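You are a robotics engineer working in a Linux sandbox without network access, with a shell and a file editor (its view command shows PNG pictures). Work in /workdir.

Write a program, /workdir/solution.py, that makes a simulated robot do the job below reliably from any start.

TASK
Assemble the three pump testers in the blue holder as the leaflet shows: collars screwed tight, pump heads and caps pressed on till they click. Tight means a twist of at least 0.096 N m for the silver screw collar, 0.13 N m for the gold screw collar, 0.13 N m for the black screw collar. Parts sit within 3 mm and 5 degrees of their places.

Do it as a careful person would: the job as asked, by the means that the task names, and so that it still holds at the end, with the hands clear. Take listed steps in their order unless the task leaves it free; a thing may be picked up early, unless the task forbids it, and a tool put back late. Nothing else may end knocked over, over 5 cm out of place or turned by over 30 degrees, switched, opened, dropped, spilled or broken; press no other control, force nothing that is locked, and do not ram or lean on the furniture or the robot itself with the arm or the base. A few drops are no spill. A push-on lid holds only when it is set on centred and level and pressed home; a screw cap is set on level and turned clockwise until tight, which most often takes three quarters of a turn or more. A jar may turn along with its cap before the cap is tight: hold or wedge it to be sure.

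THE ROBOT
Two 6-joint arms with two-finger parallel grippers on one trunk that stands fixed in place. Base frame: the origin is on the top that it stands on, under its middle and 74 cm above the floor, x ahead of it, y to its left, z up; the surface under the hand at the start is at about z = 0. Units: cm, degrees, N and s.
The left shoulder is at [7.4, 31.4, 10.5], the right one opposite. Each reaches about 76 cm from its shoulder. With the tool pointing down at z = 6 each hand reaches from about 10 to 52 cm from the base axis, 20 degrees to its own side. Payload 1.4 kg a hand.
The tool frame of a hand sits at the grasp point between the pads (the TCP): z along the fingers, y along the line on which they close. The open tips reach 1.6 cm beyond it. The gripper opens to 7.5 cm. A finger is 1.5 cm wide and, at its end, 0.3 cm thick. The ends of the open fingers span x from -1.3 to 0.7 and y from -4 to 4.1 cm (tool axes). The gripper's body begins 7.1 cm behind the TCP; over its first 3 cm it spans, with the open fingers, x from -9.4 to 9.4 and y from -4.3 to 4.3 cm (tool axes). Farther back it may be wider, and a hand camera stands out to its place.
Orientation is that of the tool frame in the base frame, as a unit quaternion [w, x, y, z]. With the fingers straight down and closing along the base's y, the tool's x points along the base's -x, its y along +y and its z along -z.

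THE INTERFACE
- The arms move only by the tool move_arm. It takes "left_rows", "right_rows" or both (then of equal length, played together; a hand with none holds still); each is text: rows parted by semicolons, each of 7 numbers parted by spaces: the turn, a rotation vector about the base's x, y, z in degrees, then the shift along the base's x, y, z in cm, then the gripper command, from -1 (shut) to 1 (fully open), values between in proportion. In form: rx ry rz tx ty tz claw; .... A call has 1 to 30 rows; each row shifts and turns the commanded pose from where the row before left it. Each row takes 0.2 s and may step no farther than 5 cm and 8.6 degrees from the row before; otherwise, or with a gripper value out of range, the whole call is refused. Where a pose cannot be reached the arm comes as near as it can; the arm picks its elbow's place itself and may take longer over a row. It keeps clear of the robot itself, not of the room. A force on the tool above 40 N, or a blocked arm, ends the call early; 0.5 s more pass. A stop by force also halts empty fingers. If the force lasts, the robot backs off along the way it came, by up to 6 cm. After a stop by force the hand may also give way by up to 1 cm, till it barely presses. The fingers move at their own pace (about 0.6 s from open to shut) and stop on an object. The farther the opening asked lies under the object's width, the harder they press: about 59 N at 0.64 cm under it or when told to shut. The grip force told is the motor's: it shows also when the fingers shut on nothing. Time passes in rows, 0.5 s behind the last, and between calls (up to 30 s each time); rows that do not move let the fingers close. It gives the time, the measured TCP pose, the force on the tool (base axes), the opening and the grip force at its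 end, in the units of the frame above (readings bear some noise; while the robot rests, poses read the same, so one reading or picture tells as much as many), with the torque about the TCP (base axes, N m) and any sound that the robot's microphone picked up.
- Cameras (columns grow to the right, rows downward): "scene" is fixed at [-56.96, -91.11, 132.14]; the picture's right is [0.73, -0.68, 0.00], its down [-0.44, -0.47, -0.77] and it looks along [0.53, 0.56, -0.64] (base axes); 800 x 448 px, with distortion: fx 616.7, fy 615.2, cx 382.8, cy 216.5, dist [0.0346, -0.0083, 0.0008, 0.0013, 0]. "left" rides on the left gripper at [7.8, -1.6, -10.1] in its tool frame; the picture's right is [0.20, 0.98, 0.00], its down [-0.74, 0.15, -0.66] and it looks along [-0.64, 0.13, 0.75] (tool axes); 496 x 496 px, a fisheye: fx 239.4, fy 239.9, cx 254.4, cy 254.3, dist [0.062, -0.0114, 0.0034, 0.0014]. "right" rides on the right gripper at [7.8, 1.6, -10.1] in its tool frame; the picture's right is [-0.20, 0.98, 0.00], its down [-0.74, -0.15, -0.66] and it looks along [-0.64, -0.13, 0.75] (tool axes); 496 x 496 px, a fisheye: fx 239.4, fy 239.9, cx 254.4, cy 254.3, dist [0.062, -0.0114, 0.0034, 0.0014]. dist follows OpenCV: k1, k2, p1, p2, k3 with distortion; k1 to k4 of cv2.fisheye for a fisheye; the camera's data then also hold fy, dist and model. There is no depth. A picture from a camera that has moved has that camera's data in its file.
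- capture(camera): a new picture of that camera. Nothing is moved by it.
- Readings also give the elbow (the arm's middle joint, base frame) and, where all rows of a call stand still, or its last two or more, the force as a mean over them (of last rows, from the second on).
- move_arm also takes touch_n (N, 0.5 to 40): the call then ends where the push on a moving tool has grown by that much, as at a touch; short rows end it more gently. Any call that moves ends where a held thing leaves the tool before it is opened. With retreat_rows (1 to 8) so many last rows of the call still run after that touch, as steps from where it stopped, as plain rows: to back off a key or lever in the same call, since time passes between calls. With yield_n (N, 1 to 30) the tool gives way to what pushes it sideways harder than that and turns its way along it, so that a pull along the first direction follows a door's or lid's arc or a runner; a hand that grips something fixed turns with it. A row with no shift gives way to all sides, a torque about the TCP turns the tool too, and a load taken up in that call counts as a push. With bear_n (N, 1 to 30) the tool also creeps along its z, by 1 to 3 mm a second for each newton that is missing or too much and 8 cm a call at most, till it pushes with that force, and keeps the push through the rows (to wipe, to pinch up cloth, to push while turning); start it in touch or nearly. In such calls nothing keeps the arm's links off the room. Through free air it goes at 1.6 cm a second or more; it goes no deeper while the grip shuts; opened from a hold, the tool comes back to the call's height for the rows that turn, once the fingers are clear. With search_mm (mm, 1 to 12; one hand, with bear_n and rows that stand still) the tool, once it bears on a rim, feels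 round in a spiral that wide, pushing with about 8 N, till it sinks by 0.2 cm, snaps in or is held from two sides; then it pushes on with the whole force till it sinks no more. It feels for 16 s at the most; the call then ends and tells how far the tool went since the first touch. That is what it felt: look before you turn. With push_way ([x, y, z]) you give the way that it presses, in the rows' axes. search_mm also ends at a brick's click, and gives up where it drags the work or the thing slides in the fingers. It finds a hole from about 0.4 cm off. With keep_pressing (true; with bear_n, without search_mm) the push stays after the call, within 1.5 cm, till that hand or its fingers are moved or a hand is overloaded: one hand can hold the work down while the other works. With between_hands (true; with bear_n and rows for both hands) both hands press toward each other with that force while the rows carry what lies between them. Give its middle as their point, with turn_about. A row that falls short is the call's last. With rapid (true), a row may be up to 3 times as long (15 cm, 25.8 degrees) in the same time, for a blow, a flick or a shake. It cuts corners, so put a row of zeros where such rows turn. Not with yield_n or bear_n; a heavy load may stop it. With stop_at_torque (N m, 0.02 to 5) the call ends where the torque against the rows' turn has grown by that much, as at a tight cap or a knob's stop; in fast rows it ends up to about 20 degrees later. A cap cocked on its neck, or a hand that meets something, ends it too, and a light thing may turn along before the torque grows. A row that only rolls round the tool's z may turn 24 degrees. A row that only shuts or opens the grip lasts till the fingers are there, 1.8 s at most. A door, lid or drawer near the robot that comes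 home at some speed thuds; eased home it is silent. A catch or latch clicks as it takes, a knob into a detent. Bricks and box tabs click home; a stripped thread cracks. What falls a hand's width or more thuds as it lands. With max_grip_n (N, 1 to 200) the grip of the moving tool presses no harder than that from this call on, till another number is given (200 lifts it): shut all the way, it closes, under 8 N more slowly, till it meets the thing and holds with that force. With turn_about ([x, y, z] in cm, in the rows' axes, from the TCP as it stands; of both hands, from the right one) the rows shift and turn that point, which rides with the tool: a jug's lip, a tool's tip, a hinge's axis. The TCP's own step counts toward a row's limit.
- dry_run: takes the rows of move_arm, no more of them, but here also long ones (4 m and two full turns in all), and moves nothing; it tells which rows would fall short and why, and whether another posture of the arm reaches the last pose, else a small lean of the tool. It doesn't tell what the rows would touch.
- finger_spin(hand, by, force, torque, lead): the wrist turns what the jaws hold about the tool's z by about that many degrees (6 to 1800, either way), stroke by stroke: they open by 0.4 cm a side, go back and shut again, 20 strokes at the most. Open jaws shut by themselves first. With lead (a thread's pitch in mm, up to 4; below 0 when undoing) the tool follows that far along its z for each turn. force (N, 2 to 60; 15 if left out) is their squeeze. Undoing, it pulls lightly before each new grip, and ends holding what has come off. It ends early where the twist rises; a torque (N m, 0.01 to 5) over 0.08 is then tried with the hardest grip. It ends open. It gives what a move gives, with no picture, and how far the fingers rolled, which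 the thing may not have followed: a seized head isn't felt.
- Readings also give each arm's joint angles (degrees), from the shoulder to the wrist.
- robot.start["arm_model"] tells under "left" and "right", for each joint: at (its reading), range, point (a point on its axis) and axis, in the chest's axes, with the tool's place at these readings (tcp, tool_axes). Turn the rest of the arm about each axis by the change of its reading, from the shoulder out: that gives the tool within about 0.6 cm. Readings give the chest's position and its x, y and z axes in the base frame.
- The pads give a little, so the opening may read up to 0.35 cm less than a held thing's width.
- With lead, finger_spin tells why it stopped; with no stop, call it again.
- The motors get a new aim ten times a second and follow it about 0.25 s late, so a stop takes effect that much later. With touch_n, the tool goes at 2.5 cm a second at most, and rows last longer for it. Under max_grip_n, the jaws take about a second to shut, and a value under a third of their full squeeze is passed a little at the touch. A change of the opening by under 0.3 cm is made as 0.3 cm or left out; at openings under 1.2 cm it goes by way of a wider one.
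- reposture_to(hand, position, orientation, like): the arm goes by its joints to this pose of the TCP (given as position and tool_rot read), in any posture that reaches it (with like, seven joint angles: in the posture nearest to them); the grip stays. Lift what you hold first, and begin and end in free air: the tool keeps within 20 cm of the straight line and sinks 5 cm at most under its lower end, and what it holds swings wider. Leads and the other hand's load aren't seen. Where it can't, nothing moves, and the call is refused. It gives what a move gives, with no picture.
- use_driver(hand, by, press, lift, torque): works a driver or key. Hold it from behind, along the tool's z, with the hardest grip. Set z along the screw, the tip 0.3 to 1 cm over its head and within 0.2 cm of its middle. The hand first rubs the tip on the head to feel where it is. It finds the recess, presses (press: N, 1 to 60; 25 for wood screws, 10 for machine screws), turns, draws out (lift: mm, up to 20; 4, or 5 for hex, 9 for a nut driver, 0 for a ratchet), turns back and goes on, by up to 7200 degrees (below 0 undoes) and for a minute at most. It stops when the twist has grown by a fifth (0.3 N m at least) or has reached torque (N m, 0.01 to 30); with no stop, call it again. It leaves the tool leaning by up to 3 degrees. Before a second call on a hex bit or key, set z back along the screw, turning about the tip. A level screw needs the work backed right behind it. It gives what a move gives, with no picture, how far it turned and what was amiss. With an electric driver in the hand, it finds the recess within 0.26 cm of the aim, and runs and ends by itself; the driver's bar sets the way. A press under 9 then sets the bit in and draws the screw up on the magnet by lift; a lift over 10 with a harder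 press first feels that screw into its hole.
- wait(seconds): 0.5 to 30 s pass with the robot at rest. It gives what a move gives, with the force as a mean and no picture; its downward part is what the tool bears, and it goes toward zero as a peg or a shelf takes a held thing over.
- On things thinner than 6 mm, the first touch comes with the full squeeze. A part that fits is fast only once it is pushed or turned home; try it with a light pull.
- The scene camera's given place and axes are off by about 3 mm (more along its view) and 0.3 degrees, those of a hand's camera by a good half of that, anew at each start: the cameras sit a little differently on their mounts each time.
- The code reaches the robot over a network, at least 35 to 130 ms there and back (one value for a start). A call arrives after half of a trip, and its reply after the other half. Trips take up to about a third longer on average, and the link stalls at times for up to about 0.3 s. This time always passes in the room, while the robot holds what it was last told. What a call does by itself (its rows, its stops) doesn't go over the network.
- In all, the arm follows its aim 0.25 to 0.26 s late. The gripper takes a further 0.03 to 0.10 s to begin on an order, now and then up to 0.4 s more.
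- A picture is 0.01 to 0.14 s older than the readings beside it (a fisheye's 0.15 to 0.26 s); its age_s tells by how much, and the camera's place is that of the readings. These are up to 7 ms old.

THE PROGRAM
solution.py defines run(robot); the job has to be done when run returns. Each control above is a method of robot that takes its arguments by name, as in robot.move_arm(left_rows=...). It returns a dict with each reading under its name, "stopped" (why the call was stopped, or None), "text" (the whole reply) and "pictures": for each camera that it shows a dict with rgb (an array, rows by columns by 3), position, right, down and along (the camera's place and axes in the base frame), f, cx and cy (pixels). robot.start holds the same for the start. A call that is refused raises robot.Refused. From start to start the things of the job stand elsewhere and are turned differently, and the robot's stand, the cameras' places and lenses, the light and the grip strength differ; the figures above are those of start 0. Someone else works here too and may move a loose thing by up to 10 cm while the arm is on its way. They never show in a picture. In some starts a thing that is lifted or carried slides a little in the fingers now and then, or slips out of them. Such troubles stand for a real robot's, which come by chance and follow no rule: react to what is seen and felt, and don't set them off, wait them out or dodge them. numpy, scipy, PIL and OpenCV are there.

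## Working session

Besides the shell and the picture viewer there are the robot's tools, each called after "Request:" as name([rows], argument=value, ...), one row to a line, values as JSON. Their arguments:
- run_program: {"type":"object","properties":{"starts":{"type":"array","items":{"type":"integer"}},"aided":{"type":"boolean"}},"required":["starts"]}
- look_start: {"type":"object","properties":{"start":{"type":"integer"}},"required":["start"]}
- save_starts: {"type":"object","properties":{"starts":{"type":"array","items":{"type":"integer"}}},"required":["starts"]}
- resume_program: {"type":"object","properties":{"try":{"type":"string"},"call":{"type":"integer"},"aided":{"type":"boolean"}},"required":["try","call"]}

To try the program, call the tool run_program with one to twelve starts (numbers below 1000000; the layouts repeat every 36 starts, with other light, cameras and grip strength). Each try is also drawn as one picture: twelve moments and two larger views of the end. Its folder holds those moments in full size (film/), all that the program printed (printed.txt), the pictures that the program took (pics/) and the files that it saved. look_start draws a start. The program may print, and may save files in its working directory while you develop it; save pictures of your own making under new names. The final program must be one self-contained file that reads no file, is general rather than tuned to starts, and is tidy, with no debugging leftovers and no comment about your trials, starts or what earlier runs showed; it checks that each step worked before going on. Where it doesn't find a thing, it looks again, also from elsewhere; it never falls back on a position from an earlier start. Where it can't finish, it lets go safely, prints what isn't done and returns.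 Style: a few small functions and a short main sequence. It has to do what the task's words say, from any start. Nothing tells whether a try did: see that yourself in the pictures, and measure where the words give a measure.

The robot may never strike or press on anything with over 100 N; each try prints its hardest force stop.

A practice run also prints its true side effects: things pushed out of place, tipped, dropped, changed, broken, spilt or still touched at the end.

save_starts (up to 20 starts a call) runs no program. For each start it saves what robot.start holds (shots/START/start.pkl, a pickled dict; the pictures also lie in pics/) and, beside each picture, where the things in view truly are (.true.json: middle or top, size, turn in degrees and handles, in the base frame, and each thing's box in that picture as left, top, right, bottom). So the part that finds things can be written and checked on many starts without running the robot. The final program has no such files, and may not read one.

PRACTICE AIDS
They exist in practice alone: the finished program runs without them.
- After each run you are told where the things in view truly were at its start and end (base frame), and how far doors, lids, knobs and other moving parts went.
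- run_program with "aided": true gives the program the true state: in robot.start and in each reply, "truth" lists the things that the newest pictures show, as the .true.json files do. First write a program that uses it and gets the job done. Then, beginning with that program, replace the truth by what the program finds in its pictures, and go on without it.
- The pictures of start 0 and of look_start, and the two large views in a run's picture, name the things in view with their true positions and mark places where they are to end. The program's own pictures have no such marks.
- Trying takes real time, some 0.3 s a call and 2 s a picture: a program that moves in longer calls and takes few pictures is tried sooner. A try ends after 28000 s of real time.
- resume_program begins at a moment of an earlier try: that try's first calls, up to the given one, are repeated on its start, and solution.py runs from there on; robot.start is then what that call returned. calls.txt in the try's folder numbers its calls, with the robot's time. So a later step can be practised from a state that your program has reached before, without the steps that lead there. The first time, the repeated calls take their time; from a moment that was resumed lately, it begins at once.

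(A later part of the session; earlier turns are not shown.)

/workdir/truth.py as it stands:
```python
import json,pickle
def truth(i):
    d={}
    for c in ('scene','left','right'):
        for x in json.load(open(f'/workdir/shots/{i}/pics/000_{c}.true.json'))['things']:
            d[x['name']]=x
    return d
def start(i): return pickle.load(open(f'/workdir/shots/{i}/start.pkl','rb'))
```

Request:
run_program(starts=[1028,1029,1030,1031,1032,1033,1034,1035,1036,1037,1038,1039])

```text
start 1028: the program ran to its end; ended at 1944 s after 1198 calls; force stops 0; side effects: none; picture: runs/049_start1028/film.png
truly, at the start (base frame, cm): serum tester bottle middle [25.5, -31.2, 4.1], turned 74.0 degrees; short dip tube pump middle [38.0, 33.0, 8.5], turned -90.0 degrees; foundation tester bottle middle [32.3, -22.7, 4.6], turned -59.0 degrees; medium dip tube pump middle [38.0, 45.0, 8.0], turned -90.0 degrees; cleanser tester bottle middle [21.0, 9.1, 5.3], turned 24.0 degrees; long dip tube pump middle [38.0, 39.0, 7.3], turned -90.0 degrees; silver screw collar middle [30.8, -31.4, 0.9], turned -28.0 degrees; silver rimmed cap middle [8.9, 43.2, 1.4], turned 35.0 degrees; gold screw collar middle [20.5, -5.0, 0.9], turned -76.0 degrees; gold pump head middle [25.2, 38.3, 0.8], turned -176.0 degrees; gold rimmed cap middle [9.2, 10.5, 1.6], turned 127.0 degrees; black screw collar middle [16.6, 1.7, 0.9], turned 76.0 degrees; black pump head middle [21.4, 25.7, 0.8], turned -4.0 degrees; black rimmed cap middle [27.6, -13.9, 1.8], turned 109.0 degrees; tester leaflet middle [53.4, -15.0, 13.3], turned -90.0 degrees; carton leaflet middle [50.6, 31.0, 13.3], turned 90.0 degrees
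truly, at the end (base frame, cm): serum tester bottle middle [31.6, 16.6, 4.7], turned 90.0 degrees; short dip tube pump middle [31.6, 16.6, 6.5], turned -130.0 degrees; foundation tester bottle middle [31.6, 8.1, 5.2], turned -90.0 degrees; cleanser tester bottle middle [31.6, -0.5, 5.9], turned 90.0 degrees; long dip tube pump middle [31.6, -0.5, 7.6], turned -166.0 degrees; silver screw collar middle [31.6, 16.6, 8.4], turned 24.0 degrees; silver pump head middle [31.6, 16.6, 11.4], turned -53.0 degrees; silver rimmed cap middle [31.6, 16.6, 10.4], turned 91.0 degrees; gold screw collar middle [31.6, 8.1, 9.4], turned -67.0 degrees; gold pump head middle [31.6, 8.0, 12.4], turned 119.0 degrees; gold rimmed cap middle [31.6, 8.1, 11.4], turned -151.0 degrees; black screw collar middle [31.6, -0.5, 10.8], turned -9.0 degrees; black pump head middle [31.6, -0.5, 13.8], turned -54.0 degrees; black rimmed cap middle [31.6, -0.5, 12.8], turned -163.0 degrees; carton leaflet middle [50.6, 31.0, 13.3], turned 90.0 degrees
All three testers are assembled.

start 1029: the program ran to its end; ended at 2136 s after 1325 calls; force stops 0; side effects: none; picture: runs/049_start1029/film.png
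truly, at the start (base frame, cm): serum tester bottle middle [15.2, -13.5, 4.1], turned -112.0 degrees; short dip tube pump middle [38.0, 33.0, 8.5], turned -90.0 degrees; foundation tester bottle middle [23.1, -13.5, 4.6], turned -84.0 degrees; medium dip tube pump middle [38.0, 45.0, 8.0], turned -90.0 degrees; cleanser tester bottle middle [25.3, -33.3, 5.3], turned -70.0 degrees; long dip tube pump middle [38.0, 39.0, 7.3], turned -90.0 degrees; silver screw collar middle [20.5, 1.8, 0.9], turned -54.0 degrees; silver pump head middle [14.2, 24.7, 0.8], turned 1.0 degrees; silver rimmed cap middle [11.0, 5.7, 1.4], turned 56.0 degrees; gold screw collar middle [13.3, 13.6, 0.9], turned 159.0 degrees; gold pump head middle [10.9, 19.6, 0.8], turned 117.0 degrees; gold rimmed cap middle [34.1, 56.4, 1.6], turned 120.0 degrees; black pump head middle [25.5, 28.3, 0.8], turned -179.0 degrees; black rimmed cap middle [21.9, 11.2, 1.8], turned 18.0 degrees; tester leaflet middle [46.0, -15.0, 13.3], turned -97.0 degrees; carton leaflet middle [50.6, 31.0, 13.3], turned 90.0 degrees
truly, at the end (base frame, cm): serum tester bottle middle [31.6, 16.5, 4.7], turned -90.0 degrees; short dip tube pump middle [31.6, 16.5, 6.5], turned -109.0 degrees; foundation tester bottle middle [31.7, 8.0, 5.2], turned -90.0 degrees; medium dip tube pump middle [31.6, 8.0, 6.9], turned -180.0 degrees; cleanser tester bottle middle [31.6, -0.5, 5.9], turned -90.0 degrees; long dip tube pump middle [31.6, -0.6, 7.6], turned -170.0 degrees; silver screw collar middle [31.6, 16.5, 8.4], turned -17.0 degrees; silver pump head middle [31.6, 16.5, 11.4], turned 77.0 degrees; silver rimmed cap middle [31.6, 16.5, 10.4], turned -169.0 degrees; gold screw collar middle [31.7, 8.0, 9.4], turned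 171.0 degrees; gold pump head middle [31.6, 8.0, 12.4], turned -51.0 degrees; gold rimmed cap middle [31.7, 8.0, 11.4], turned -173.0 degrees; black screw collar middle [31.6, -0.5, 10.8], turned 57.0 degrees; black pump head middle [31.6, -0.6, 13.8], turned 129.0 degrees; black rimmed cap middle [31.6, -0.5, 12.8], turned -180.0 degrees; carton leaflet middle [50.6, 31.0, 13.3], turned 90.0 degrees
truly, parts that move: brown shipping carton front top flap turns from 90 (shut) to 0 (open) degrees: 0 at the start, 0 to 0 on the way, 0 at the end; brown shipping carton back top flap turns from 90 (shut) to 0 (open) degrees: 0 at the start, 0 to 0 on the way, 0 at the end
Trying again: the foundation head is not held by the fingers.
Trying again: the foundation head is not where it was.
All three testers are assembled.

start 1030: the program ran to its end; ended at 2158 s after 1320 calls; force stops 0; side effects: none; picture: runs/049_start1030/film.png
truly, at the start (base frame, cm): serum tester bottle middle [7.9, -5.2, 4.1], turned -36.0 degrees; short dip tube pump middle [38.0, 33.0, 8.5], turned -90.0 degrees; foundation tester bottle middle [30.3, -16.5, 4.6], turned 45.0 degrees; medium dip tube pump middle [38.0, 45.0, 8.0], turned -90.0 degrees; cleanser tester bottle middle [16.4, 2.8, 5.3], turned 72.0 degrees; long dip tube pump middle [38.0, 39.0, 7.3], turned -90.0 degrees; silver screw collar middle [33.7, -31.5, 0.9], turned 10.0 degrees; silver pump head middle [18.4, 39.0, 0.8], turned -87.0 degrees; silver rimmed cap middle [19.0, 44.7, 1.4], turned -175.0 degrees; gold screw collar middle [22.4, -5.8, 0.9], turned 170.0 degrees; gold pump head middle [29.8, 31.2, 0.8], turned -28.0 degrees; gold rimmed cap middle [23.5, 26.4, 1.6],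 turned 105.0 degrees; black screw collar middle [30.1, -25.7, 0.9], turned 110.0 degrees; black pump head middle [21.0, 12.5, 0.8], turned -33.0 degrees; black rimmed cap middle [15.1, -12.6, 1.8], turned 98.0 degrees; tester leaflet middle [53.4, -15.0, 13.3], turned -90.0 degrees
truly, at the end (base frame, cm): serum tester bottle middle [31.6, 16.5, 4.7], turned -90.0 degrees; short dip tube pump middle [31.6, 16.5, 6.5], turned -130.0 degrees; foundation tester bottle middle [31.6, 8.0, 5.2], turned 90.0 degrees; cleanser tester bottle middle [31.6, -0.5, 5.9], turned 89.0 degrees; silver screw collar middle [31.6, 16.5, 8.4], turned 73.0 degrees; silver pump head middle [31.6, 16.5, 11.4], turned -154.0 degrees; silver rimmed cap middle [31.6, 16.5, 10.4], turned 103.0 degrees; gold screw collar middle [31.6, 8.0, 9.4], turned 155.0 degrees; gold rimmed cap middle [31.6, 8.0, 11.4], turned -174.0 degrees; black screw collar middle [31.6, -0.5, 10.8], turned 139.0 degrees; black rimmed cap middle [31.6, -0.5, 12.8], turned -65.0 degrees; carton leaflet middle [50.6, 31.0, 13.3], turned 90.0 degrees
All three testers are assembled.

start 1031: the program ran to its end; ended at 1964 s after 1292 calls; force stops 0; side effects: none; picture: runs/049_start1031/film.png
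truly, at the start (base frame, cm): serum tester bottle middle [19.4, -42.8, 4.1], turned 75.0 degrees; short dip tube pump middle [38.0, 13.0, 8.5], turned -90.0 degrees; foundation tester bottle middle [31.6, -33.3, 4.6], turned 151.0 degrees; medium dip tube pump middle [38.0, 25.0, 8.0], turned -90.0 degrees; cleanser tester bottle middle [21.5, -53.5, 5.3], turned -136.0 degrees; long dip tube pump middle [38.0, 19.0, 7.3], turned -90.0 degrees; silver screw collar middle [18.8, -22.9, 0.9], turned -110.0 degrees; silver pump head middle [29.0, 21.4, 0.8], turned -45.0 degrees; silver rimmed cap middle [27.0, 8.5, 1.4], turned 178.0 degrees; gold screw collar middle [18.9, -2.7, 0.9], turned 74.0 degrees; gold pump head middle [30.1, 26.4, 0.8], turned -54.0 degrees; gold rimmed cap middle [21.1, 15.8, 1.6], turned 67.0 degrees; black screw collar middle [22.7, -17.4, 0.9], turned 3.0 degrees; black pump head middle [18.5, -8.7, 0.8], turned 49.0 degrees; black rimmed cap middle [9.6, -14.4, 1.8], turned -83.0 degrees; tester leaflet middle [54.0, -36.2, 13.3], turned -90.0 degrees
truly, at the end (base frame, cm): serum tester bottle middle [31.6, -3.5, 4.7], turned -90.0 degrees; short dip tube pump middle [31.6, -3.5, 6.5], turned -116.0 degrees; foundation tester bottle middle [31.6, -11.9, 5.2], turned 90.0 degrees; medium dip tube pump middle [31.6, -11.9, 6.9], turned -143.0 degrees; cleanser tester bottle middle [31.7, -20.4, 5.9], turned 90.0 degrees; long dip tube pump middle [31.6, -20.4, 7.6], turned -156.0 degrees; silver screw collar middle [31.6, -3.5, 8.4], turned -136.0 degrees; silver pump head middle [31.6, -3.5, 11.4], turned -120.0 degrees; silver rimmed cap middle [31.6, -3.5, 10.4], turned -161.0 degrees; gold screw collar middle [31.6, -11.9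, 9.4], turned 34.0 degrees; gold pump head middle [31.6, -11.9, 12.4], turned -173.0 degrees; gold rimmed cap middle [31.6, -11.9, 11.4], turned 175.0 degrees; black screw collar middle [31.7, -20.4, 10.8], turned -106.0 degrees; black pump head middle [31.6, -20.4, 13.8], turned 21.0 degrees; black rimmed cap middle [31.7, -20.4, 12.8], turned -118.0 degrees; tester leaflet middle [54.0, -36.2, 13.3], turned -90.0 degrees
Trying again: the serum collar is not held by the fingers.
Trying again: the serum collar is not where it was.
Trying again: the serum cap does not click.
Trying again: the foundation cap does not click.
All three testers are assembled.

start 1032: the program ran to its end; ended at 2183 s after 1329 calls; force stops 0; side effects: none; picture: runs/049_start1032/film.png
truly, at the start (base frame, cm): serum tester bottle middle [20.9, -19.5, 4.1], turned 139.0 degrees; foundation tester bottle middle [33.0, -26.8, 4.6], turned -3.0 degrees; medium dip tube pump middle [38.0, 35.0, 8.0], turned -90.0 degrees; cleanser tester bottle middle [35.1, -48.3, 5.3], turned 153.0 degrees; long dip tube pump middle [38.0, 29.0, 7.3], turned -90.0 degrees; silver screw collar middle [32.1, -33.1, 0.9], turned 58.0 degrees; silver pump head middle [20.5, 9.3, 0.8], turned -54.0 degrees; silver rimmed cap middle [7.9, 16.3, 1.4], turned 119.0 degrees; gold screw collar middle [17.7, -37.8, 0.9], turned 91.0 degrees; gold pump head middle [26.8, 17.5, 0.8], turned 158.0 degrees; gold rimmed cap middle [27.8, 36.1, 1.6], turned 13.0 degrees; black screw collar middle [23.5, -26.2, 0.9], turned -22.0 degrees; black pump head middle [13.9, 11.8, 0.8], turned -92.0 degrees; black rimmed cap middle [16.7, -6.1, 1.8], turned -129.0 degrees; tester leaflet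 middle [55.1, -24.3, 13.3], turned -90.0 degrees; carton leaflet middle [50.6, 21.0, 13.3], turned 90.0 degrees
truly, at the end (base frame, cm): serum tester bottle middle [31.7, 6.5, 4.7], turned -90.0 degrees; short dip tube pump middle [31.7, 6.5, 6.5], turned -131.0 degrees; foundation tester bottle middle [31.7, -2.0, 5.2], turned -90.0 degrees; cleanser tester bottle middle [31.6, -10.6, 5.9], turned -90.0 degrees; silver screw collar middle [31.7, 6.5, 8.4], turned 111.0 degrees; silver pump head middle [31.7, 6.5, 11.4], turned -45.0 degrees; silver rimmed cap middle [31.7, 6.5, 10.4], turned -174.0 degrees; gold screw collar middle [31.7, -2.0, 9.4], turned 153.0 degrees; gold pump head middle [31.7, -2.0, 12.4], turned 129.0 degrees; gold rimmed cap middle [31.7, -2.0, 11.4], turned 110.0 degrees; black screw collar middle [31.6, -10.6, 10.8], turned -5.0 degrees; black pump head middle [31.7, -10.6, 13.8], turned -134.0 degrees; black rimmed cap middle [31.6, -10.6, 12.8], turned 123.0 degrees; carton leaflet middle [50.6, 21.0, 13.3], turned 90.0 degrees
truly, parts that move: brown shipping carton left top flap turns from 90 (shut) to 0 (open) degrees: 0 at the start, 0 to 0 on the way, 0 at the end; brown shipping carton front top flap turns from 90 (shut) to 0 (open) degrees: 0 at the start, 0 to 0 on the way, 0 at the end; brown shipping carton back top flap turns from 90 (shut) to 0 (open) degrees: 0 at the start, 0 to 0 on the way, 0 at the end
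Trying again: no free way for the right arm.
Trying again: the cleanser cap does not go in.
Trying again: the cleanser cap does not click.
All three testers are assembled.

start 1033: the program ran to its end; ended at 2108 s after 1297 calls; force stops 0; side effects: none; picture: runs/049_start1033/film.png
truly, at the start (base frame, cm): serum tester bottle middle [7.0, -6.5, 4.1], turned 8.0 degrees; short dip tube pump middle [38.0, 43.0, 8.5], turned -90.0 degrees; foundation tester bottle middle [31.7, -15.0, 4.6], turned 98.0 degrees; medium dip tube pump middle [38.0, 55.0, 8.0], turned -90.0 degrees; cleanser tester bottle middle [24.3, -2.9, 5.3], turned 128.0 degrees; long dip tube pump middle [38.0, 49.0, 7.3], turned -90.0 degrees; silver screw collar middle [44.4, -32.0, 0.9], turned -144.0 degrees; silver pump head middle [11.9, 9.9, 0.8], turned -52.0 degrees; silver rimmed cap middle [23.0, 17.2, 1.4], turned 109.0 degrees; gold screw collar middle [26.3, -18.8, 0.9], turned -173.0 degrees; gold pump head middle [25.4, 38.9, 0.8], turned -33.0 degrees; gold rimmed cap middle [15.0, 44.0, 1.6], turned -160.0 degrees; black screw collar middle [21.1, -25.3, 0.9], turned 108.0 degrees; black pump head middle [14.2, 26.7, 0.8], turned 155.0 degrees; black rimmed cap middle [11.5, 0.4, 1.8], turned -153.0 degrees; carton leaflet middle [50.6, 41.0, 13.3], turned 90.0 degrees
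truly, at the end (base frame, cm): serum tester bottle middle [31.7, 26.6, 4.7], turned 90.0 degrees; short dip tube pump middle [31.7, 26.5, 6.5], turned -127.0 degrees; foundation tester bottle middle [31.5, 18.0, 5.2], turned 90.0 degrees; medium dip tube pump middle [31.6, 18.0, 6.9], turned -162.0 degrees; cleanser tester bottle middle [31.6, 9.5, 5.9], turned 90.0 degrees; long dip tube pump middle [31.6, 9.5, 7.6], turned -151.0 degrees; silver screw collar middle [31.7, 26.6, 8.4], turned -53.0 degrees; silver pump head middle [31.7, 26.5, 11.4], turned 48.0 degrees; silver rimmed cap middle [31.7, 26.6, 10.4], turned -155.0 degrees; gold screw collar middle [31.5, 18.0, 9.4], turned -157.0 degrees; gold pump head middle [31.6, 18.0, 12.4], turned -76.0 degrees; gold rimmed cap middle [31.5, 18.0, 11.4], turned 83.0 degrees; black screw collar middle [31.6, 9.5, 10.8], turned 121.0 degrees; black pump head middle [31.6, 9.5, 13.8], turned -145.0 degrees; black rimmed cap middle [31.6, 9.5, 12.8], turned -142.0 degrees; carton leaflet middle [50.6, 41.0, 13.3], turned 90.0 degrees
truly, parts that move: brown shipping carton left top flap turns from 90 (shut) to 0 (open) degrees: 0 at the start, 0 to 0 on the way, 0 at the end; brown shipping carton back top flap turns from 90 (shut) to 0 (open) degrees: 0 at the start, 0 to 0 on the way, 0 at the end
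All three testers are assembled.

start 1034: the program ran to its end; ended at 1757 s after 1977 calls; force stops 0; side effects: none; picture: runs/049_start1034/film.png
truly, at the start (base frame, cm): serum tester bottle middle [23.3, -3.5, 4.1], turned -11.0 degrees; short dip tube pump middle [38.0, 43.0, 8.5], turned -90.0 degrees; foundation tester bottle middle [12.6, -8.6, 4.6], turned 76.0 degrees; medium dip tube pump middle [38.0, 55.0, 8.0], turned -90.0 degrees; cleanser tester bottle middle [36.5, -4.7, 5.3], turned -144.0 degrees; long dip tube pump middle [38.0, 49.0, 7.3], turned -90.0 degrees; silver screw collar middle [34.7, -15.7, 0.9], turned -122.0 degrees; silver pump head middle [11.4, 23.7, 0.8], turned 169.0 degrees; silver rimmed cap middle [19.5, 30.7, 1.4], turned -161.0 degrees; gold screw collar middle [15.7, 11.4, 0.9], turned 78.0 degrees; gold pump head middle [15.3, 46.4, 0.8], turned 96.0 degrees; gold rimmed cap middle [20.3, 20.6, 1.6], turned 40.0 degrees; black screw collar middle [17.7, -18.1, 0.9], turned -41.0 degrees; black pump head middle [23.0, 40.8, 0.8], turned -46.0 degrees; black rimmed cap middle [27.8, -20.2, 1.8], turned 173.0 degrees; tester leaflet middle [51.7, -2.8, 13.3], turned -90.0 degrees
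truly, at the end (base frame, cm): serum tester bottle middle [31.6, 26.5, 4.7], turned 88.0 degrees; short dip tube pump middle [31.6, 26.5, 6.5], turned -139.0 degrees; foundation tester bottle middle [31.6, 18.0, 5.2], turned 88.0 degrees; cleanser tester bottle middle [31.6, 9.5, 5.9], turned -92.0 degrees; silver screw collar middle [31.6, 26.5, 8.4], turned -105.0 degrees; silver pump head middle [11.4, 23.7, 0.8], turned 169.0 degrees; silver rimmed cap middle [19.5, 30.7, 1.4], turned -161.0 degrees; gold screw collar middle [31.6, 18.0, 9.4], turned 98.0 degrees; gold pump head middle [31.6, 18.0, 12.4], turned 13.0 degrees; gold rimmed cap middle [20.3, 20.6, 1.6], turned 40.0 degrees; black screw collar middle [31.6, 9.5, 10.8], turned -5.0 degrees; black pump head middle [31.6, 9.5, 13.8], turned -120.0 degrees; black rimmed cap middle [27.8, -20.2, 1.8], turned 173.0 degrees; carton leaflet middle [50.8, 41.0, 13.3], turned 90.0 degrees
truly, parts that move: brown shipping carton left top flap turns from 90 (shut) to 0 (open) degrees: 0 at the start, 0 to 0 on the way, 0 at the end; brown shipping carton back top flap turns from 90 (shut) to 0 (open) degrees: 0 at the start, 0 to 0 on the way, 0 at the end
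Trying again: the serum head cannot be reached where it seems to be.
Stopping: there is no way to take hold of the serum head.
Not done: serum head, serum cap, foundation cap, cleanser cap

start 1035: the program ran to its end; ended at 1831 s after 1146 calls; force stops 0; side effects: none; picture: runs/049_start1035/film.png
truly, at the start (base frame, cm): serum tester bottle middle [37.6, -30.1, 4.1], turned 16.0 degrees; short dip tube pump middle [38.0, 33.0, 8.5], turned -90.0 degrees; foundation tester bottle middle [26.7, -11.8, 4.6], turned 148.0 degrees; medium dip tube pump middle [38.0, 45.0, 8.0], turned -90.0 degrees; cleanser tester bottle middle [37.7, -44.1, 5.3], turned -164.0 degrees; long dip tube pump middle [38.0, 39.0, 7.3], turned -90.0 degrees; silver screw collar middle [21.9, 8.0, 0.9], turned 135.0 degrees; silver pump head middle [18.6, 27.3, 0.8], turned 169.0 degrees; silver rimmed cap middle [17.6, 20.9, 1.4], turned -49.0 degrees; gold screw collar middle [35.4, -14.5, 0.9], turned 23.0 degrees; gold pump head middle [24.5, 44.2, 0.8], turned -62.0 degrees; gold rimmed cap middle [28.1, 30.4, 1.6], turned -38.0 degrees; black screw collar middle [10.1, -5.3, 0.9], turned -101.0 degrees; black pump head middle [28.0, 39.1, 0.8], turned 128.0 degrees; black rimmed cap middle [10.8, -13.3, 1.8], turned 102.0 degrees; tester leaflet middle [54.7, -20.3, 13.3], turned -91.0 degrees
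truly, at the end (base frame, cm): serum tester bottle middle [31.6, 16.5, 4.7], turned 90.0 degrees; short dip tube pump middle [31.6, 16.5, 6.5], turned -127.0 degrees; foundation tester bottle middle [31.6, 8.0, 5.2], turned 90.0 degrees; medium dip tube pump middle [31.5, 7.9, 6.9], turned -178.0 degrees; cleanser tester bottle middle [31.6, -0.6, 5.9], turned -90.0 degrees; long dip tube pump middle [31.6, -0.6, 7.6], turned -176.0 degrees; silver screw collar middle [31.6, 16.5, 8.4], turned 162.0 degrees; silver pump head middle [31.6, 16.5, 11.4], turned 150.0 degrees; silver rimmed cap middle [31.6, 16.5, 10.4], turned 48.0 degrees; gold screw collar middle [31.6, 8.0, 9.4], turned 54.0 degrees; gold pump head middle [31.5, 7.9, 12.4], turned -135.0 degrees; gold rimmed cap middle [31.6, 8.0, 11.4], turned -158.0 degrees; black screw collar middle [31.6, -0.6, 10.8], turned -131.0 degrees; black pump head middle [31.6, -0.6, 13.8], turned 40.0 degrees; black rimmed cap middle [31.6, -0.6, 12.8], turned -111.0 degrees; carton leaflet middle [50.6, 31.0, 13.3], turned 90.0 degrees
truly, parts that move: brown shipping carton back top flap turns from 90 (shut) to 0 (open) degrees: 0 at the start, 0 to 0 on the way, 0 at the end; brown shipping carton front top flap turns from 90 (shut) to 0 (open) degrees: 0 at the start, 0 to 0 on the way, 0 at the end; brown shipping carton left top flap turns from 90 (shut) to 0 (open) degrees: 0 at the start, 0 to 0 on the way, 0 at the end; brown shipping carton right top flap turns from 90 (shut) to 0 (open) degrees: -0 at the start, -0 to -0 on the way, -0 at the end
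Trying again: the serum cap slipped out of the fingers.
Trying again: the cleanser cap does not click.
Trying again: the foundation cap is not where it was.
All three testers are assembled.

start 1036: the program ran to its end; ended at 1712 s after 1099 calls; force stops 0; side effects: none; picture: runs/049_start1036/film.png
truly, at the start (base frame, cm): serum tester bottle middle [16.4, 2.2, 4.1], turned 75.0 degrees; short dip tube pump middle [38.0, 33.0, 8.5], turned -90.0 degrees; foundation tester bottle middle [37.0, -34.0, 4.6], turned -27.0 degrees; medium dip tube pump middle [38.0, 45.0, 8.0], turned -90.0 degrees; cleanser tester bottle middle [8.7, -10.4, 5.3], turned -97.0 degrees; long dip tube pump middle [38.0, 39.0, 7.3], turned -90.0 degrees; silver screw collar middle [28.1, -11.1, 0.9], turned -27.0 degrees; silver pump head middle [14.1, 32.3, 0.8], turned 124.0 degrees; silver rimmed cap middle [27.2, 29.3, 1.4], turned -22.0 degrees; gold pump head middle [22.6, 13.9, 0.8], turned -136.0 degrees; gold rimmed cap middle [13.8, 13.2, 1.6], turned 6.0 degrees; black screw collar middle [28.8, -23.8, 0.9], turned 27.0 degrees; black pump head middle [31.2, 34.6, 0.8], turned 67.0 degrees; black rimmed cap middle [37.9, -21.7, 1.8], turned 25.0 degrees; tester leaflet middle [55.0, -18.0, 13.3], turned -90.0 degrees; carton leaflet middle [50.6, 31.0, 13.3], turned 90.0 degrees
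truly, at the end (base frame, cm): serum tester bottle middle [31.6, 16.5, 4.7], turned 90.0 degrees; short dip tube pump middle [31.7, 16.5, 6.5], turned -114.0 degrees; foundation tester bottle middle [31.6, 8.0, 5.2], turned 90.0 degrees; cleanser tester bottle middle [31.5, -0.6, 5.9], turned -90.0 degrees; silver screw collar middle [31.6, 16.5, 8.4], turned 14.0 degrees; silver pump head middle [31.7, 16.5, 11.4], turned 163.0 degrees; silver rimmed cap middle [31.6, 16.5, 10.4], turned 104.0 degrees; gold rimmed cap middle [31.6, 8.0, 11.4], turned -179.0 degrees; black screw collar middle [31.5, -0.6, 10.8], turned 57.0 degrees; black rimmed cap middle [31.5, -0.6, 12.8], turned -152.0 degrees; carton leaflet middle [50.6, 31.0, 13.3], turned 90.0 degrees
Trying again: the cleanser cap does not click.
All three testers are assembled.

start 1037: the program ran to its end; ended at 1983 s after 1209 calls; force stops 0; side effects: none; picture: runs/049_start1037/film.png
truly, at the start (base frame, cm): serum tester bottle middle [19.5, -49.9, 4.1], turned -156.0 degrees; short dip tube pump middle [38.0, 13.0, 8.5], turned -90.0 degrees; foundation tester bottle middle [22.1, -33.9, 4.6], turned -170.0 degrees; medium dip tube pump middle [38.0, 25.0, 8.0], turned -90.0 degrees; cleanser tester bottle middle [32.8, -61.1, 5.3], turned -123.0 degrees; long dip tube pump middle [38.0, 19.0, 7.3], turned -90.0 degrees; silver screw collar middle [21.8, -23.1, 0.9], turned -143.0 degrees; silver pump head middle [13.7, -9.8, 0.8], turned -75.0 degrees; silver rimmed cap middle [19.9, -7.6, 1.4], turned -158.0 degrees; gold screw collar middle [35.3, -51.9, 0.9], turned -80.0 degrees; gold pump head middle [22.3, 6.8, 0.8], turned 94.0 degrees; gold rimmed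 cap middle [6.6, 10.3, 1.6], turned 161.0 degrees; black screw collar middle [27.4, -45.2, 0.9], turned 140.0 degrees; black pump head middle [26.8, 11.3, 0.8], turned -178.0 degrees; black rimmed cap middle [39.2, -41.4, 1.8], turned -169.0 degrees; tester leaflet middle [53.9, -35.8, 13.3], turned -90.0 degrees
truly, at the end (base frame, cm): serum tester bottle middle [31.6, -3.5, 4.7], turned 90.0 degrees; short dip tube pump middle [31.6, -3.6, 6.5], turned -100.0 degrees; foundation tester bottle middle [31.6, -12.0, 5.2], turned -90.0 degrees; cleanser tester bottle middle [31.6, -20.6, 5.9], turned 90.0 degrees; silver screw collar middle [31.6, -3.5, 8.4], turned -141.0 degrees; silver pump head middle [31.6, -3.6, 11.4], turned -70.0 degrees; silver rimmed cap middle [31.6, -3.5, 10.4], turned 71.0 degrees; gold screw collar middle [31.6, -12.0, 9.4], turned -11.0 degrees; gold rimmed cap middle [31.6, -12.0, 11.4], turned 56.0 degrees; black rimmed cap middle [31.6, -20.6, 12.8], turned -107.0 degrees; tester leaflet middle [53.9, -35.8, 13.3], turned -90.0 degrees
Trying again: the cleanser bottle slipped out of the fingers.
Trying again: the foundation cap does not click.
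Trying again: the serum cap does not click.
All three testers are assembled.

start 1038: the program ran to its end; ended at 1926 s after 1157 calls; force stops 0; side effects: none; picture: runs/049_start1038/film.png
truly, at the start (base frame, cm): serum tester bottle middle [2.8, -9.6, 4.1], turned -180.0 degrees; short dip tube pump middle [38.0, 33.0, 8.5], turned -90.0 degrees; foundation tester bottle middle [28.8, -22.2, 4.6], turned 66.0 degrees; medium dip tube pump middle [38.0, 45.0, 8.0], turned -90.0 degrees; cleanser tester bottle middle [37.1, -30.7, 5.3], turned -56.0 degrees; long dip tube pump middle [38.0, 39.0, 7.3], turned -90.0 degrees; silver screw collar middle [15.3, -2.6, 0.9], turned -100.0 degrees; silver pump head middle [17.1, 38.8, 0.8], turned 168.0 degrees; silver rimmed cap middle [37.1, 22.8, 1.5], turned 25.0 degrees; gold screw collar middle [20.8, -19.5, 0.9], turned -97.0 degrees; gold pump head middle [28.0, 39.3, 0.8], turned -140.0 degrees; gold rimmed cap middle [20.3, 6.5, 1.6], turned -94.0 degrees; black screw collar middle [35.0, -17.2, 0.9], turned -89.0 degrees; black pump head middle [38.1, 10.2, 0.8], turned 169.0 degrees; black rimmed cap middle [22.9, -3.8, 1.8], turned 32.0 degrees; tester leaflet middle [52.9, -14.1, 13.3], turned -88.0 degrees
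truly, at the end (base frame, cm): serum tester bottle middle [31.6, 16.5, 4.7], turned 90.0 degrees; short dip tube pump middle [31.6, 16.5, 6.5], turned -126.0 degrees; foundation tester bottle middle [31.6, 8.0, 5.2], turned 90.0 degrees; medium dip tube pump middle [31.6, 8.0, 6.9], turned -172.0 degrees; cleanser tester bottle middle [31.6, -0.5, 5.9], turned -91.0 degrees; long dip tube pump middle [31.6, -0.5, 7.6], turned -169.0 degrees; silver screw collar middle [31.6, 16.5, 8.4], turned -69.0 degrees; silver pump head middle [31.6, 16.5, 11.4], turned 95.0 degrees; silver rimmed cap middle [31.6, 16.5, 10.4], turned -174.0 degrees; gold screw collar middle [31.6, 8.0, 9.4], turned -84.0 degrees; gold pump head middle [31.6, 8.0, 12.4], turned 146.0 degrees; gold rimmed cap middle [31.6, 8.0, 11.4], turned 168.0 degrees; black screw collar middle [31.6, -0.5, 10.8], turned -61.0 degrees; black pump head middle [31.6, -0.5, 13.8], turned 57.0 degrees; black rimmed cap middle [31.6, -0.5, 12.8], turned -151.0 degrees; carton leaflet middle [50.6, 31.0, 13.3], turned 90.0 degrees
truly, parts that move: brown shipping carton back top flap turns from 90 (shut) to 0 (open) degrees: 0 at the start, 0 to 0 on the way, 0 at the end; brown shipping carton left top flap turns from 90 (shut) to 0 (open) degrees: 0 at the start, 0 to 0 on the way, 0 at the end
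Trying again: the serum cap is not where it was.
Trying again: the foundation cap does not click.
All three testers are assembled.

start 1039: the program ran to its end; ended at 1771 s after 1140 calls; force stops 0; side effects: none; picture: runs/049_start1039/film.png
truly, at the start (base frame, cm): serum tester bottle middle [16.8, -20.3, 4.1], turned -163.0 degrees; short dip tube pump middle [38.0, 43.0, 8.5], turned -90.0 degrees; foundation tester bottle middle [15.4, 5.1, 4.6], turned -149.0 degrees; medium dip tube pump middle [38.0, 55.0, 8.0], turned -90.0 degrees; cleanser tester bottle middle [26.5, -0.4, 5.3], turned 115.0 degrees; long dip tube pump middle [38.0, 49.0, 7.3], turned -90.0 degrees; silver screw collar middle [34.3, -8.3, 0.9], turned -130.0 degrees; silver pump head middle [17.8, 32.5, 0.8], turned 70.0 degrees; silver rimmed cap middle [17.3, 16.5, 1.4], turned -56.0 degrees; gold screw collar middle [6.6, -7.1, 0.9], turned -112.0 degrees; gold pump head middle [36.2, 66.7, 0.8], turned 57.0 degrees; gold rimmed cap middle [22.7, 38.0, 1.6], turned -87.0 degrees; black screw collar middle [35.3, -2.9, 0.9], turned -85.0 degrees; black pump head middle [12.9, 26.7, 0.8], turned -108.0 degrees; black rimmed cap middle [23.9, 9.6, 1.8], turned 166.0 degrees; carton leaflet middle [50.6, 41.0, 13.3], turned 90.0 degrees
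truly, at the end (base frame, cm): serum tester bottle middle [31.6, 26.5, 4.7], turned -90.0 degrees; short dip tube pump middle [31.7, 26.5, 6.5], turned -134.0 degrees; foundation tester bottle middle [31.7, 17.9, 5.2], turned -90.0 degrees; medium dip tube pump middle [31.6, 17.9, 6.9], turned -164.0 degrees; cleanser tester bottle middle [31.6, 9.5, 5.9], turned 89.0 degrees; long dip tube pump middle [31.6, 9.5, 7.6], turned -166.0 degrees; silver screw collar middle [31.6, 26.5, 8.4], turned -80.0 degrees; silver pump head middle [31.7, 26.5, 11.4], turned 53.0 degrees; silver rimmed cap middle [31.6, 26.5, 10.4], turned -157.0 degrees; gold screw collar middle [31.7, 17.9, 9.4], turned -81.0 degrees; gold pump head middle [31.6, 17.9, 12.4], turned -23.0 degrees; gold rimmed cap middle [31.7, 17.9, 11.4], turned 109.0 degrees; black screw collar middle [31.6, 9.5, 10.8], turned -78.0 degrees; black pump head middle [31.6, 9.5, 13.8], turned -9.0 degrees; black rimmed cap middle [31.6, 9.5, 12.8], turned -66.0 degrees; carton leaflet middle [50.6, 41.0, 13.3], turned 90.0 degrees
truly, parts that move: brown shipping carton back top flap turns from 90 (shut) to 0 (open) degrees: 0 at the start, 0 to 0 on the way, 0 at the end; brown shipping carton front top flap turns from 90 (shut) to 0 (open) degrees: 0 at the start, 0 to 0 on the way, 0 at the end; brown shipping carton left top flap turns from 90 (shut) to 0 (open) degrees: 0 at the start, 0 to 0 on the way, 0 at the end
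Trying again: the foundation collar is not where it was.
Trying again: the serum cap does not click.
All three testers are assembled.
```

View /workdir/runs/049_start1034/film.png

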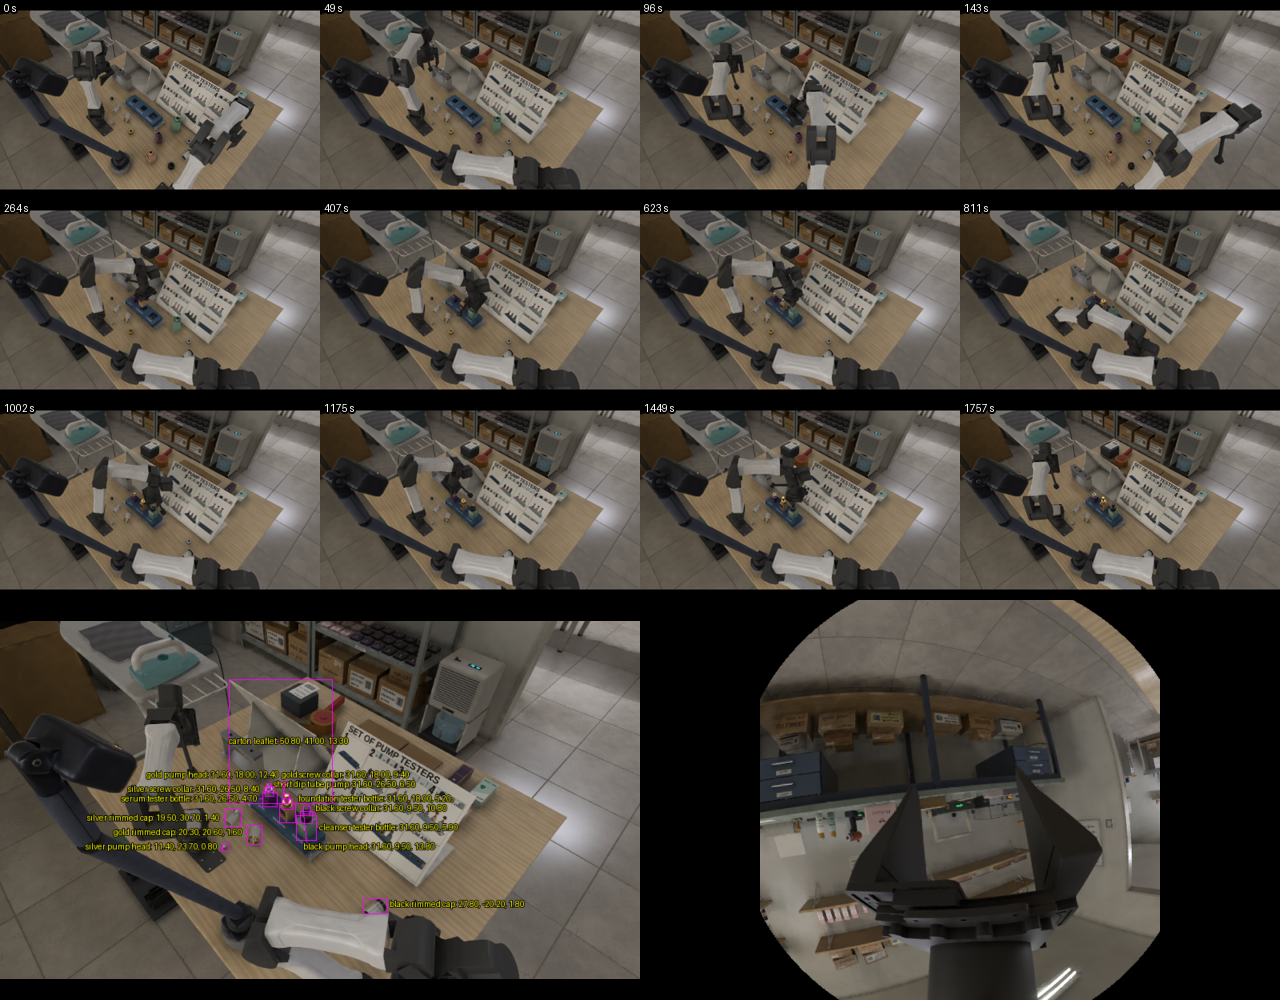

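```bash
cd /workdir; ls runs/049_start1034 | head; ls runs/049_start1034/pics | wc -l; grep -c dry_run runs/049_start1034/calls.txt; tail -5 runs/049_start1034/calls.txt | cut -c1-200; cat tr.py; cat fake.py | head -60; ls cells | head -50
```

```text
calls.txt
film
film.png
pics
printed.txt
solution.py
210
1123
1973 1721.2 s dry_run
1974 1721.3 s dry_run
1975 1753.0 s move_arm
1976 1753.2 s dry_run
1977 1757.4 s move_arm
"""dev tracing of core"""
import sys,time,pickle,copy,traceback,io
import numpy as np, core, dv, aid
from core import *
np.set_printoptions(linewidth=200,suppress=True,precision=2)
G=dict(cell=None,robot=None,shots=[],out=None)
def P(*a):
    r=G['robot']
    if G['out'] is None: G['out']=open('trace.txt','w')
    print(f'[{r.n} {r.clock:.0f}]',*a,file=G['out'],flush=True)
def B(*a):
    P(*a); print(f'[{G["robot"].n} {G["robot"].clock:.0f}]',*a,flush=True)
def caller(k=2): return sys._getframe(k).f_code.co_name
def off():
    T=G['robot'].truth; c=G['cell']
    if 'off' not in G and 'short dip tube pump' in T and c.leaflet is not None: G['off']=aid.true_holder(T)-c.holder*vec(1,1,0)
    return G.get('off',np.zeros(3))
def terr(part,R=None):
    x=G['robot'].truth.get(aid.name(part))
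    if not x or part.p is None: return ''
    d=np.array(x['centre'])-off()-part.middle
    s=f'T-B {d}'
    if R is not None: s+=f' (along {d@unit(np.cross(UP,R[:,1])):.2f} across {d@R[:,1]:.2f})'
    return s+f' tilt {x["tilt"]}/{np.degrees(np.arccos(np.clip(part.R[2,2],-1,1))):.0f}'+(' OLD' if x['n']<G['robot'].n-1 else '')
def wrap(owner,name,after=None,before=None):
    if 'db' in sys.modules: return
    f=getattr(owner,name)
    def g(*a,**k):
        c=caller()
        if before: before(c,*a,**k)
        r=f(*a,**k)
        if after: after(c,r,*a,**k)
        return r
    setattr(owner,name,g)
def light(cell):
    c=copy.copy(cell); c.views=[]; b=io.BytesIO(); dv.P(b).dump(c); return b.getvalue()
def a_look(c,v,arm):
    v.n=G['robot'].n
    G['shots'].append(dict(n=v.n,caller=c,cell=light(G['cell']),arm=arm.name,view={k:x for k,x in v.__dict__.items() if k not in('rgb','arm')},truth=copy.deepcopy(G['robot'].truth),off=off(),part=G.get('part')))
    P('look',c,arm.name)
wrap(Arm,'look',a_look)
FIT=core.fit
def a_fit(c,r,part,view,ranges,steps,hiding=()):
    if c in('orient','refined') or not hasattr(view,'n'): return
    R=view.arm.pose()[1]; d=r[0].middle-part.middle
    P(f'  fit {c} {part} score {r[1]:.2f} paint {paint_fit(r[0],view):.2f} moved {d} rot {log(r[0].R@part.R.T)/DEG}',terr(r[0],R))
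wrap(core,'fit',a_fit)
wrap(core,'orient',lambda c,r,cell,part,views:part.kind in('bottle','cap') and P(f'  orient {part} {part.sureness:.1f}'))
wrap(Arm,'settle',lambda c,r,arm,p,R,*a:P(f'   settle {c} {p} miss {arm.miss(p,R)[:3]} rot {arm.miss(p,R)[3:]/DEG} lines {G.pop("lines",0)} bias {arm.bias/DEG}'))
def a_line(c,r,arm,p,R,pace=0,force=0,*a,**k):
    if c=='settle': G['lines']=G.get('lines',0)+1
    elif c!='lower': P(f'   line {c} {p} f {force} miss {arm.miss(p,R)[:3]} rot {arm.miss(p,R)[3:]/DEG} F {arm.force} w {arm.width}',arm.reply.get('heard',''))
wrap(Arm,'line',a_line)
wrap(Arm,'push',lambda c,r,arm,p,R,force:P(f'   push {c} f {force} at {arm.pose()[0]} miss {arm.miss(p,R)[:3]} rot {arm.miss(p,R)[3:]/DEG} F {arm.force} w {arm.width}',arm.reply.get('heard','')))
wrap(Arm,'travel',lambda c,r,arm,p,R,s:P(f'   travel {arm.name} {p} miss {arm.miss(p,R)[:3]} q {arm.motors/DEG}'))
wrap(Arm,'grip',lambda c,r,arm,*a:P(f'   grip {c} {a} w {arm.width} f {arm.reply[arm.name+"_finger_force"]}'))
def a_orbit(c,r,arm,axis,p,R,a,b,force=0,**o):
    T=turn(2,b); m=arm.miss(axis+T@(p-axis),T@R)
    P(f'    orbit {b/DEG:.0f} lag {(arm.aim-arm.motors-arm.bias)[5]*10:.2f} Mz {arm.moment[2]:.2f} miss {m[:3]} rot {m[3:]/DEG} F {arm.force} w {arm.width}')
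wrap(Arm,'orbit',a_orbit)
def a_seen(c,r,cell,view,part):
    e=core.fit_holder(cell,view,np.repeat([0.3*DEG,0.2],3))[1]
    R=view.arm.pose()[1]; L=np.array([unit(np.cross(UP,R[:,1])),R[:,1],UP]); extra=''
    if 0:
        b=[x for x in cell.parts if x.kind=='bottle' and x.tester is part.tester][0]; b=b.placed(r.p-part.p,np.eye(3))
        f,sc=FIT(b,view,[sideways(0.4*L[0]),sideways(0.4*L[1])],(9,9),cell.furniture()+[s for x in cell.parts if x.tester is part.tester and x.kind==part.kind for s in x.solids()])
        extra=f'bottlefit {L@(f.p-b.p)} {sc:.2f}'
    G['as_seen']=r
    P(f'  as_seen {c} shift {L@(r.p-part.p)} edges {len(e)}',extra)
wrap(core,'as_seen',a_seen)
def b_pick(c,cell,part,m):
    G['part']=cell.parts.index(part); G['hops']=0; G['t']=G['robot'].clock
    n=G['robot'].n; dv.save(dict(cell=light(cell),n=n,truth=G['robot'].truth,off=off()),f'ck_{n}.pkl'); save()
    P(f'PICK {part} {m.arm.name} at {part.middle} grasp {part.grasps().index(m.grasp)} pitch {m.pitch/DEG:.0f} spin {m.spin/DEG:.0f} score {m.score:.2f}','RELAY '+str(m.goal.middle) if m.goal.on_table else '',terr(part))
wrap(core,'pick',before=b_pick)
def rel(arm):
    part=arm.part; x=G['robot'].truth.get(aid.name(part))
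    if not x: return ''
    R=arm.pose()[1]; L=np.array([unit(np.cross(UP,R[:,1])),R[:,1],UP])
    return f'TRUE {L@(np.array(x["centre"])-off()-part.seated(G["cell"]).middle)} tilt {x["tilt"]}'+(' OLD' if x['n']<G['robot'].n-1 else '')
def off_of(arm,goal):
    R=arm.pose()[1]; d=arm.part.p-goal.p
    return np.array([unit(np.cross(UP,R[:,1])),R[:,1],UP])@d
def a_peck(c,r,arm,goal,gate,drop):
    d=off_of(arm,goal); ok=d[2]<gate-drop/2; G['hops']+=not ok
    P(f'  PECK {goal} gate {gate:.2f} -> {d[2]-gate:.2f} {ok} at {off_of(arm,G["seen"])[:2]}',rel(arm))
wrap(core,'peck',a_peck)
wrap(core,'feel_in',before=lambda c,cell,arm,goal,*a:G.update(seen=goal))
def a_gauge(c,r,cell,arm,goal):
    G['e']=(r.p-G['as_seen'].p)[2]; P(f'  GAUGE {goal} e {G["e"]:.2f}',rel(arm))
wrap(core,'gauge',a_gauge)
wrap(core,'stack_lean',lambda c,r,cell,view,goal,seen:P('  lean',hand_axes(view.arm,goal)@r/DEG))
wrap(Arm,'regain',before=lambda c,arm:arm.adrift and P('   REGAIN',c,(arm.aim-arm.motors-arm.bias)/DEG))
wrap(core,'press',before=lambda c,arm,part:P('  PRESS strength',arm.strength(arm.joints()[None],arm.width)))
def a_insert(c,r,cell,arm,goal):
    G['sum']=G.get('sum',[])+['!']*(not r)
    P(f'  INSERTED {goal} {r} {arm.name} e {G.pop("e",0):.2f} at {off_of(arm,G["as_seen"])} hops {G["hops"]}',rel(arm))
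wrap(core,'goes_in',a_insert)
wrap(core,"lower",lambda c,r,arm,goal,floor,*a:P(f'   lower {c} -> {r:.2f} at {off_of(arm,goal)} F {arm.force}',rel(arm)))
wrap(core,'measure_hold',lambda c,r,cell,arm,part,b:P(f'  HOLD {part} held {arm.held.p}',terr(part,arm.pose()[1])))
wrap(core,'has_slid',lambda c,r,cell,arm,**k:P('  SLID' if r else '  still',c,arm.part,terr(arm.part,arm.pose()[1])))
def a_coax(c,r,arm,goal,gate,drop):
    G['coax']=G.get('coax',0)+1; P(f'  COAX {goal} gate {gate:.2f} -> {r[1]:.2f} {r[1]>drop/2} at {off_of(arm,G["seen"])[:2]}',rel(arm))
wrap(core,'coax',a_coax)
wrap(core,'leave',lambda c,r,cell,part,move:r<1 and P('  leave',part,r,move.index))
def a_seat(c,r,cell,arm,part):
    P(f'DONE {part} hops {G["hops"]} time {G["robot"].clock-G["t"]:.0f}',terr(part))
    G.setdefault('sum',[]).append(f'{part.tester.bottle[0]}{part.kind[:2]}{G["hops"]}')
wrap(core,'seat',a_seat)
wrap(core,'search',before=lambda c,cell,part:P('SEARCH',part),after=lambda c,r,cell,part:P('FOUND',part,part.middle,terr(part)))
def a_explore(c,r,cell):
    P('holder',cell.holder,'off',off(),'leaflet',cell.leaflet,len(cell.views))
    for p in cell.parts: P('  ',p,None if p.p is None else p.middle,terr(p),'%.1f'%p.sureness)
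wrap(core,'explore',a_explore)
wrap(Cell,'__init__',lambda c,r,cell,robot:G.update(cell=cell))
class Abort(Exception): pass
def cprint(*a):
    B(*a); G['troubles']=G.get('troubles',0)+a[0].startswith('Trying')
    if G['troubles']>G.get('most',9) or G['robot'].clock>4600: raise Abort
if 'db' not in sys.modules: core.print=cprint
def save(): pickle.dump(G['shots'],open('shots.pkl','wb'))
def guard(f):
    def run(robot):
        robot=G['robot']=dv.Spy(robot); robot.say=P; t=time.process_time()
        try: f(robot)
        except Abort: B('DEV ABORT')
        except Exception: traceback.print_exc(file=sys.stdout)
        finally: dv.dump(robot); save(); B(*G.get('sum',[]),'cpu %.0f'%(time.process_time()-t))
    return run
def unlight(b,robot=None):
    class U(pickle.Unpickler):
        def persistent_load(s,i): return robot
    return U(io.BytesIO(b)).load()
def resume(path,robot):
    d=dv.load(path); robot.n=d['n']; robot.truth=d['truth']; G['off']=d['off']; G['cell']=unlight(d['cell'],robot); return G['cell']
"""kinematic stand-in robot for offline checks of the planning code"""
import numpy as np, copy
from core import *
from truth import start
class Fake:
    class Refused(Exception): pass
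    def __init__(s,i):
        s.start=start(i); s.q={}; s.clock=0; s.w={'left':7.5,'right':7.5}; s.rows=0
        for n in SIDE: s.q[n]=Arm(s,n).motors
        s.path={n:[] for n in SIDE}
    def reply(s):
        r=dict(stopped=None,text='',clock=round(s.clock,1))
        for n,side in SIDE.items():
            q=s.q[n].copy(); p,R=forward(vec(6,30*side,10.5),q)
            if side>0: q=(q-vec(0,0,0,0,np.pi,0))*vec(-1,1,1,1,-1,-1)
            r.update({n+'_position':p,n+'_width':s.w[n],n+'_contact_force':[0,0,0],n+'_moment':[0,0,0],n+'_joint angles':np.insert(q/DEG,2,0)})
        return r
    def move_arm(s,**k):
        for n,side in SIDE.items():
            if n+'_rows' in k:
                p,R=forward(vec(6,30*side,10.5),s.q[n])
                for row in k[n+'_rows'].split(';'):
                    v=np.array(row.split(),float); assert norm(v[:3])<=8.6 and norm(v[3:6])<=5,v
                    p=p+v[3:6]; R=exp(v[:3]*DEG)@R; s.clock+=0.2; s.w[n]=(v[6]+1)*3.75
                    s.q[n]=inverse(vec(6,30*side,10.5),p,R); s.path[n].append(s.q[n])
        s.clock+=0.6
        return s.reply()
    def wait(s,seconds): s.clock+=seconds; return s.reply()
    def capture(s,camera): return dict(pictures=s.start['pictures'])
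    def dry_run(s,**k):
        for n,side in SIDE.items():
            if n+'_rows' in k:
                p,R=forward(vec(6,30*side,10.5),s.q[n]); bad=[]
                for i,row in enumerate(k[n+'_rows'].split(';')):
                    v=np.array(row.split(),float); p=p+v[3:6]; R=exp(v[:3]*DEG)@R
                    q=inverse(vec(6,30*side,10.5),p,R)
                    if np.isfinite(q).all() and allowed_room(side,q[None],(v[6]+1)*3.75)[0]<0: bad.append(str(i+1))
        s.dry=getattr(s,'dry',0)+1
        return dict(text=f"left hand would fall short: row {', '.join(bad)} (row {bad[0]}: the arm would meet the robot's body; short by" if bad else 'every row is in reach')
0.pkl
1.pkl
101.pkl
13.pkl
15.pkl
19.pkl
2.pkl
20.pkl
25.pkl
3.pkl
31.pkl
32.pkl
33.pkl
4.pkl
6.pkl
7.pkl
8.pkl
```

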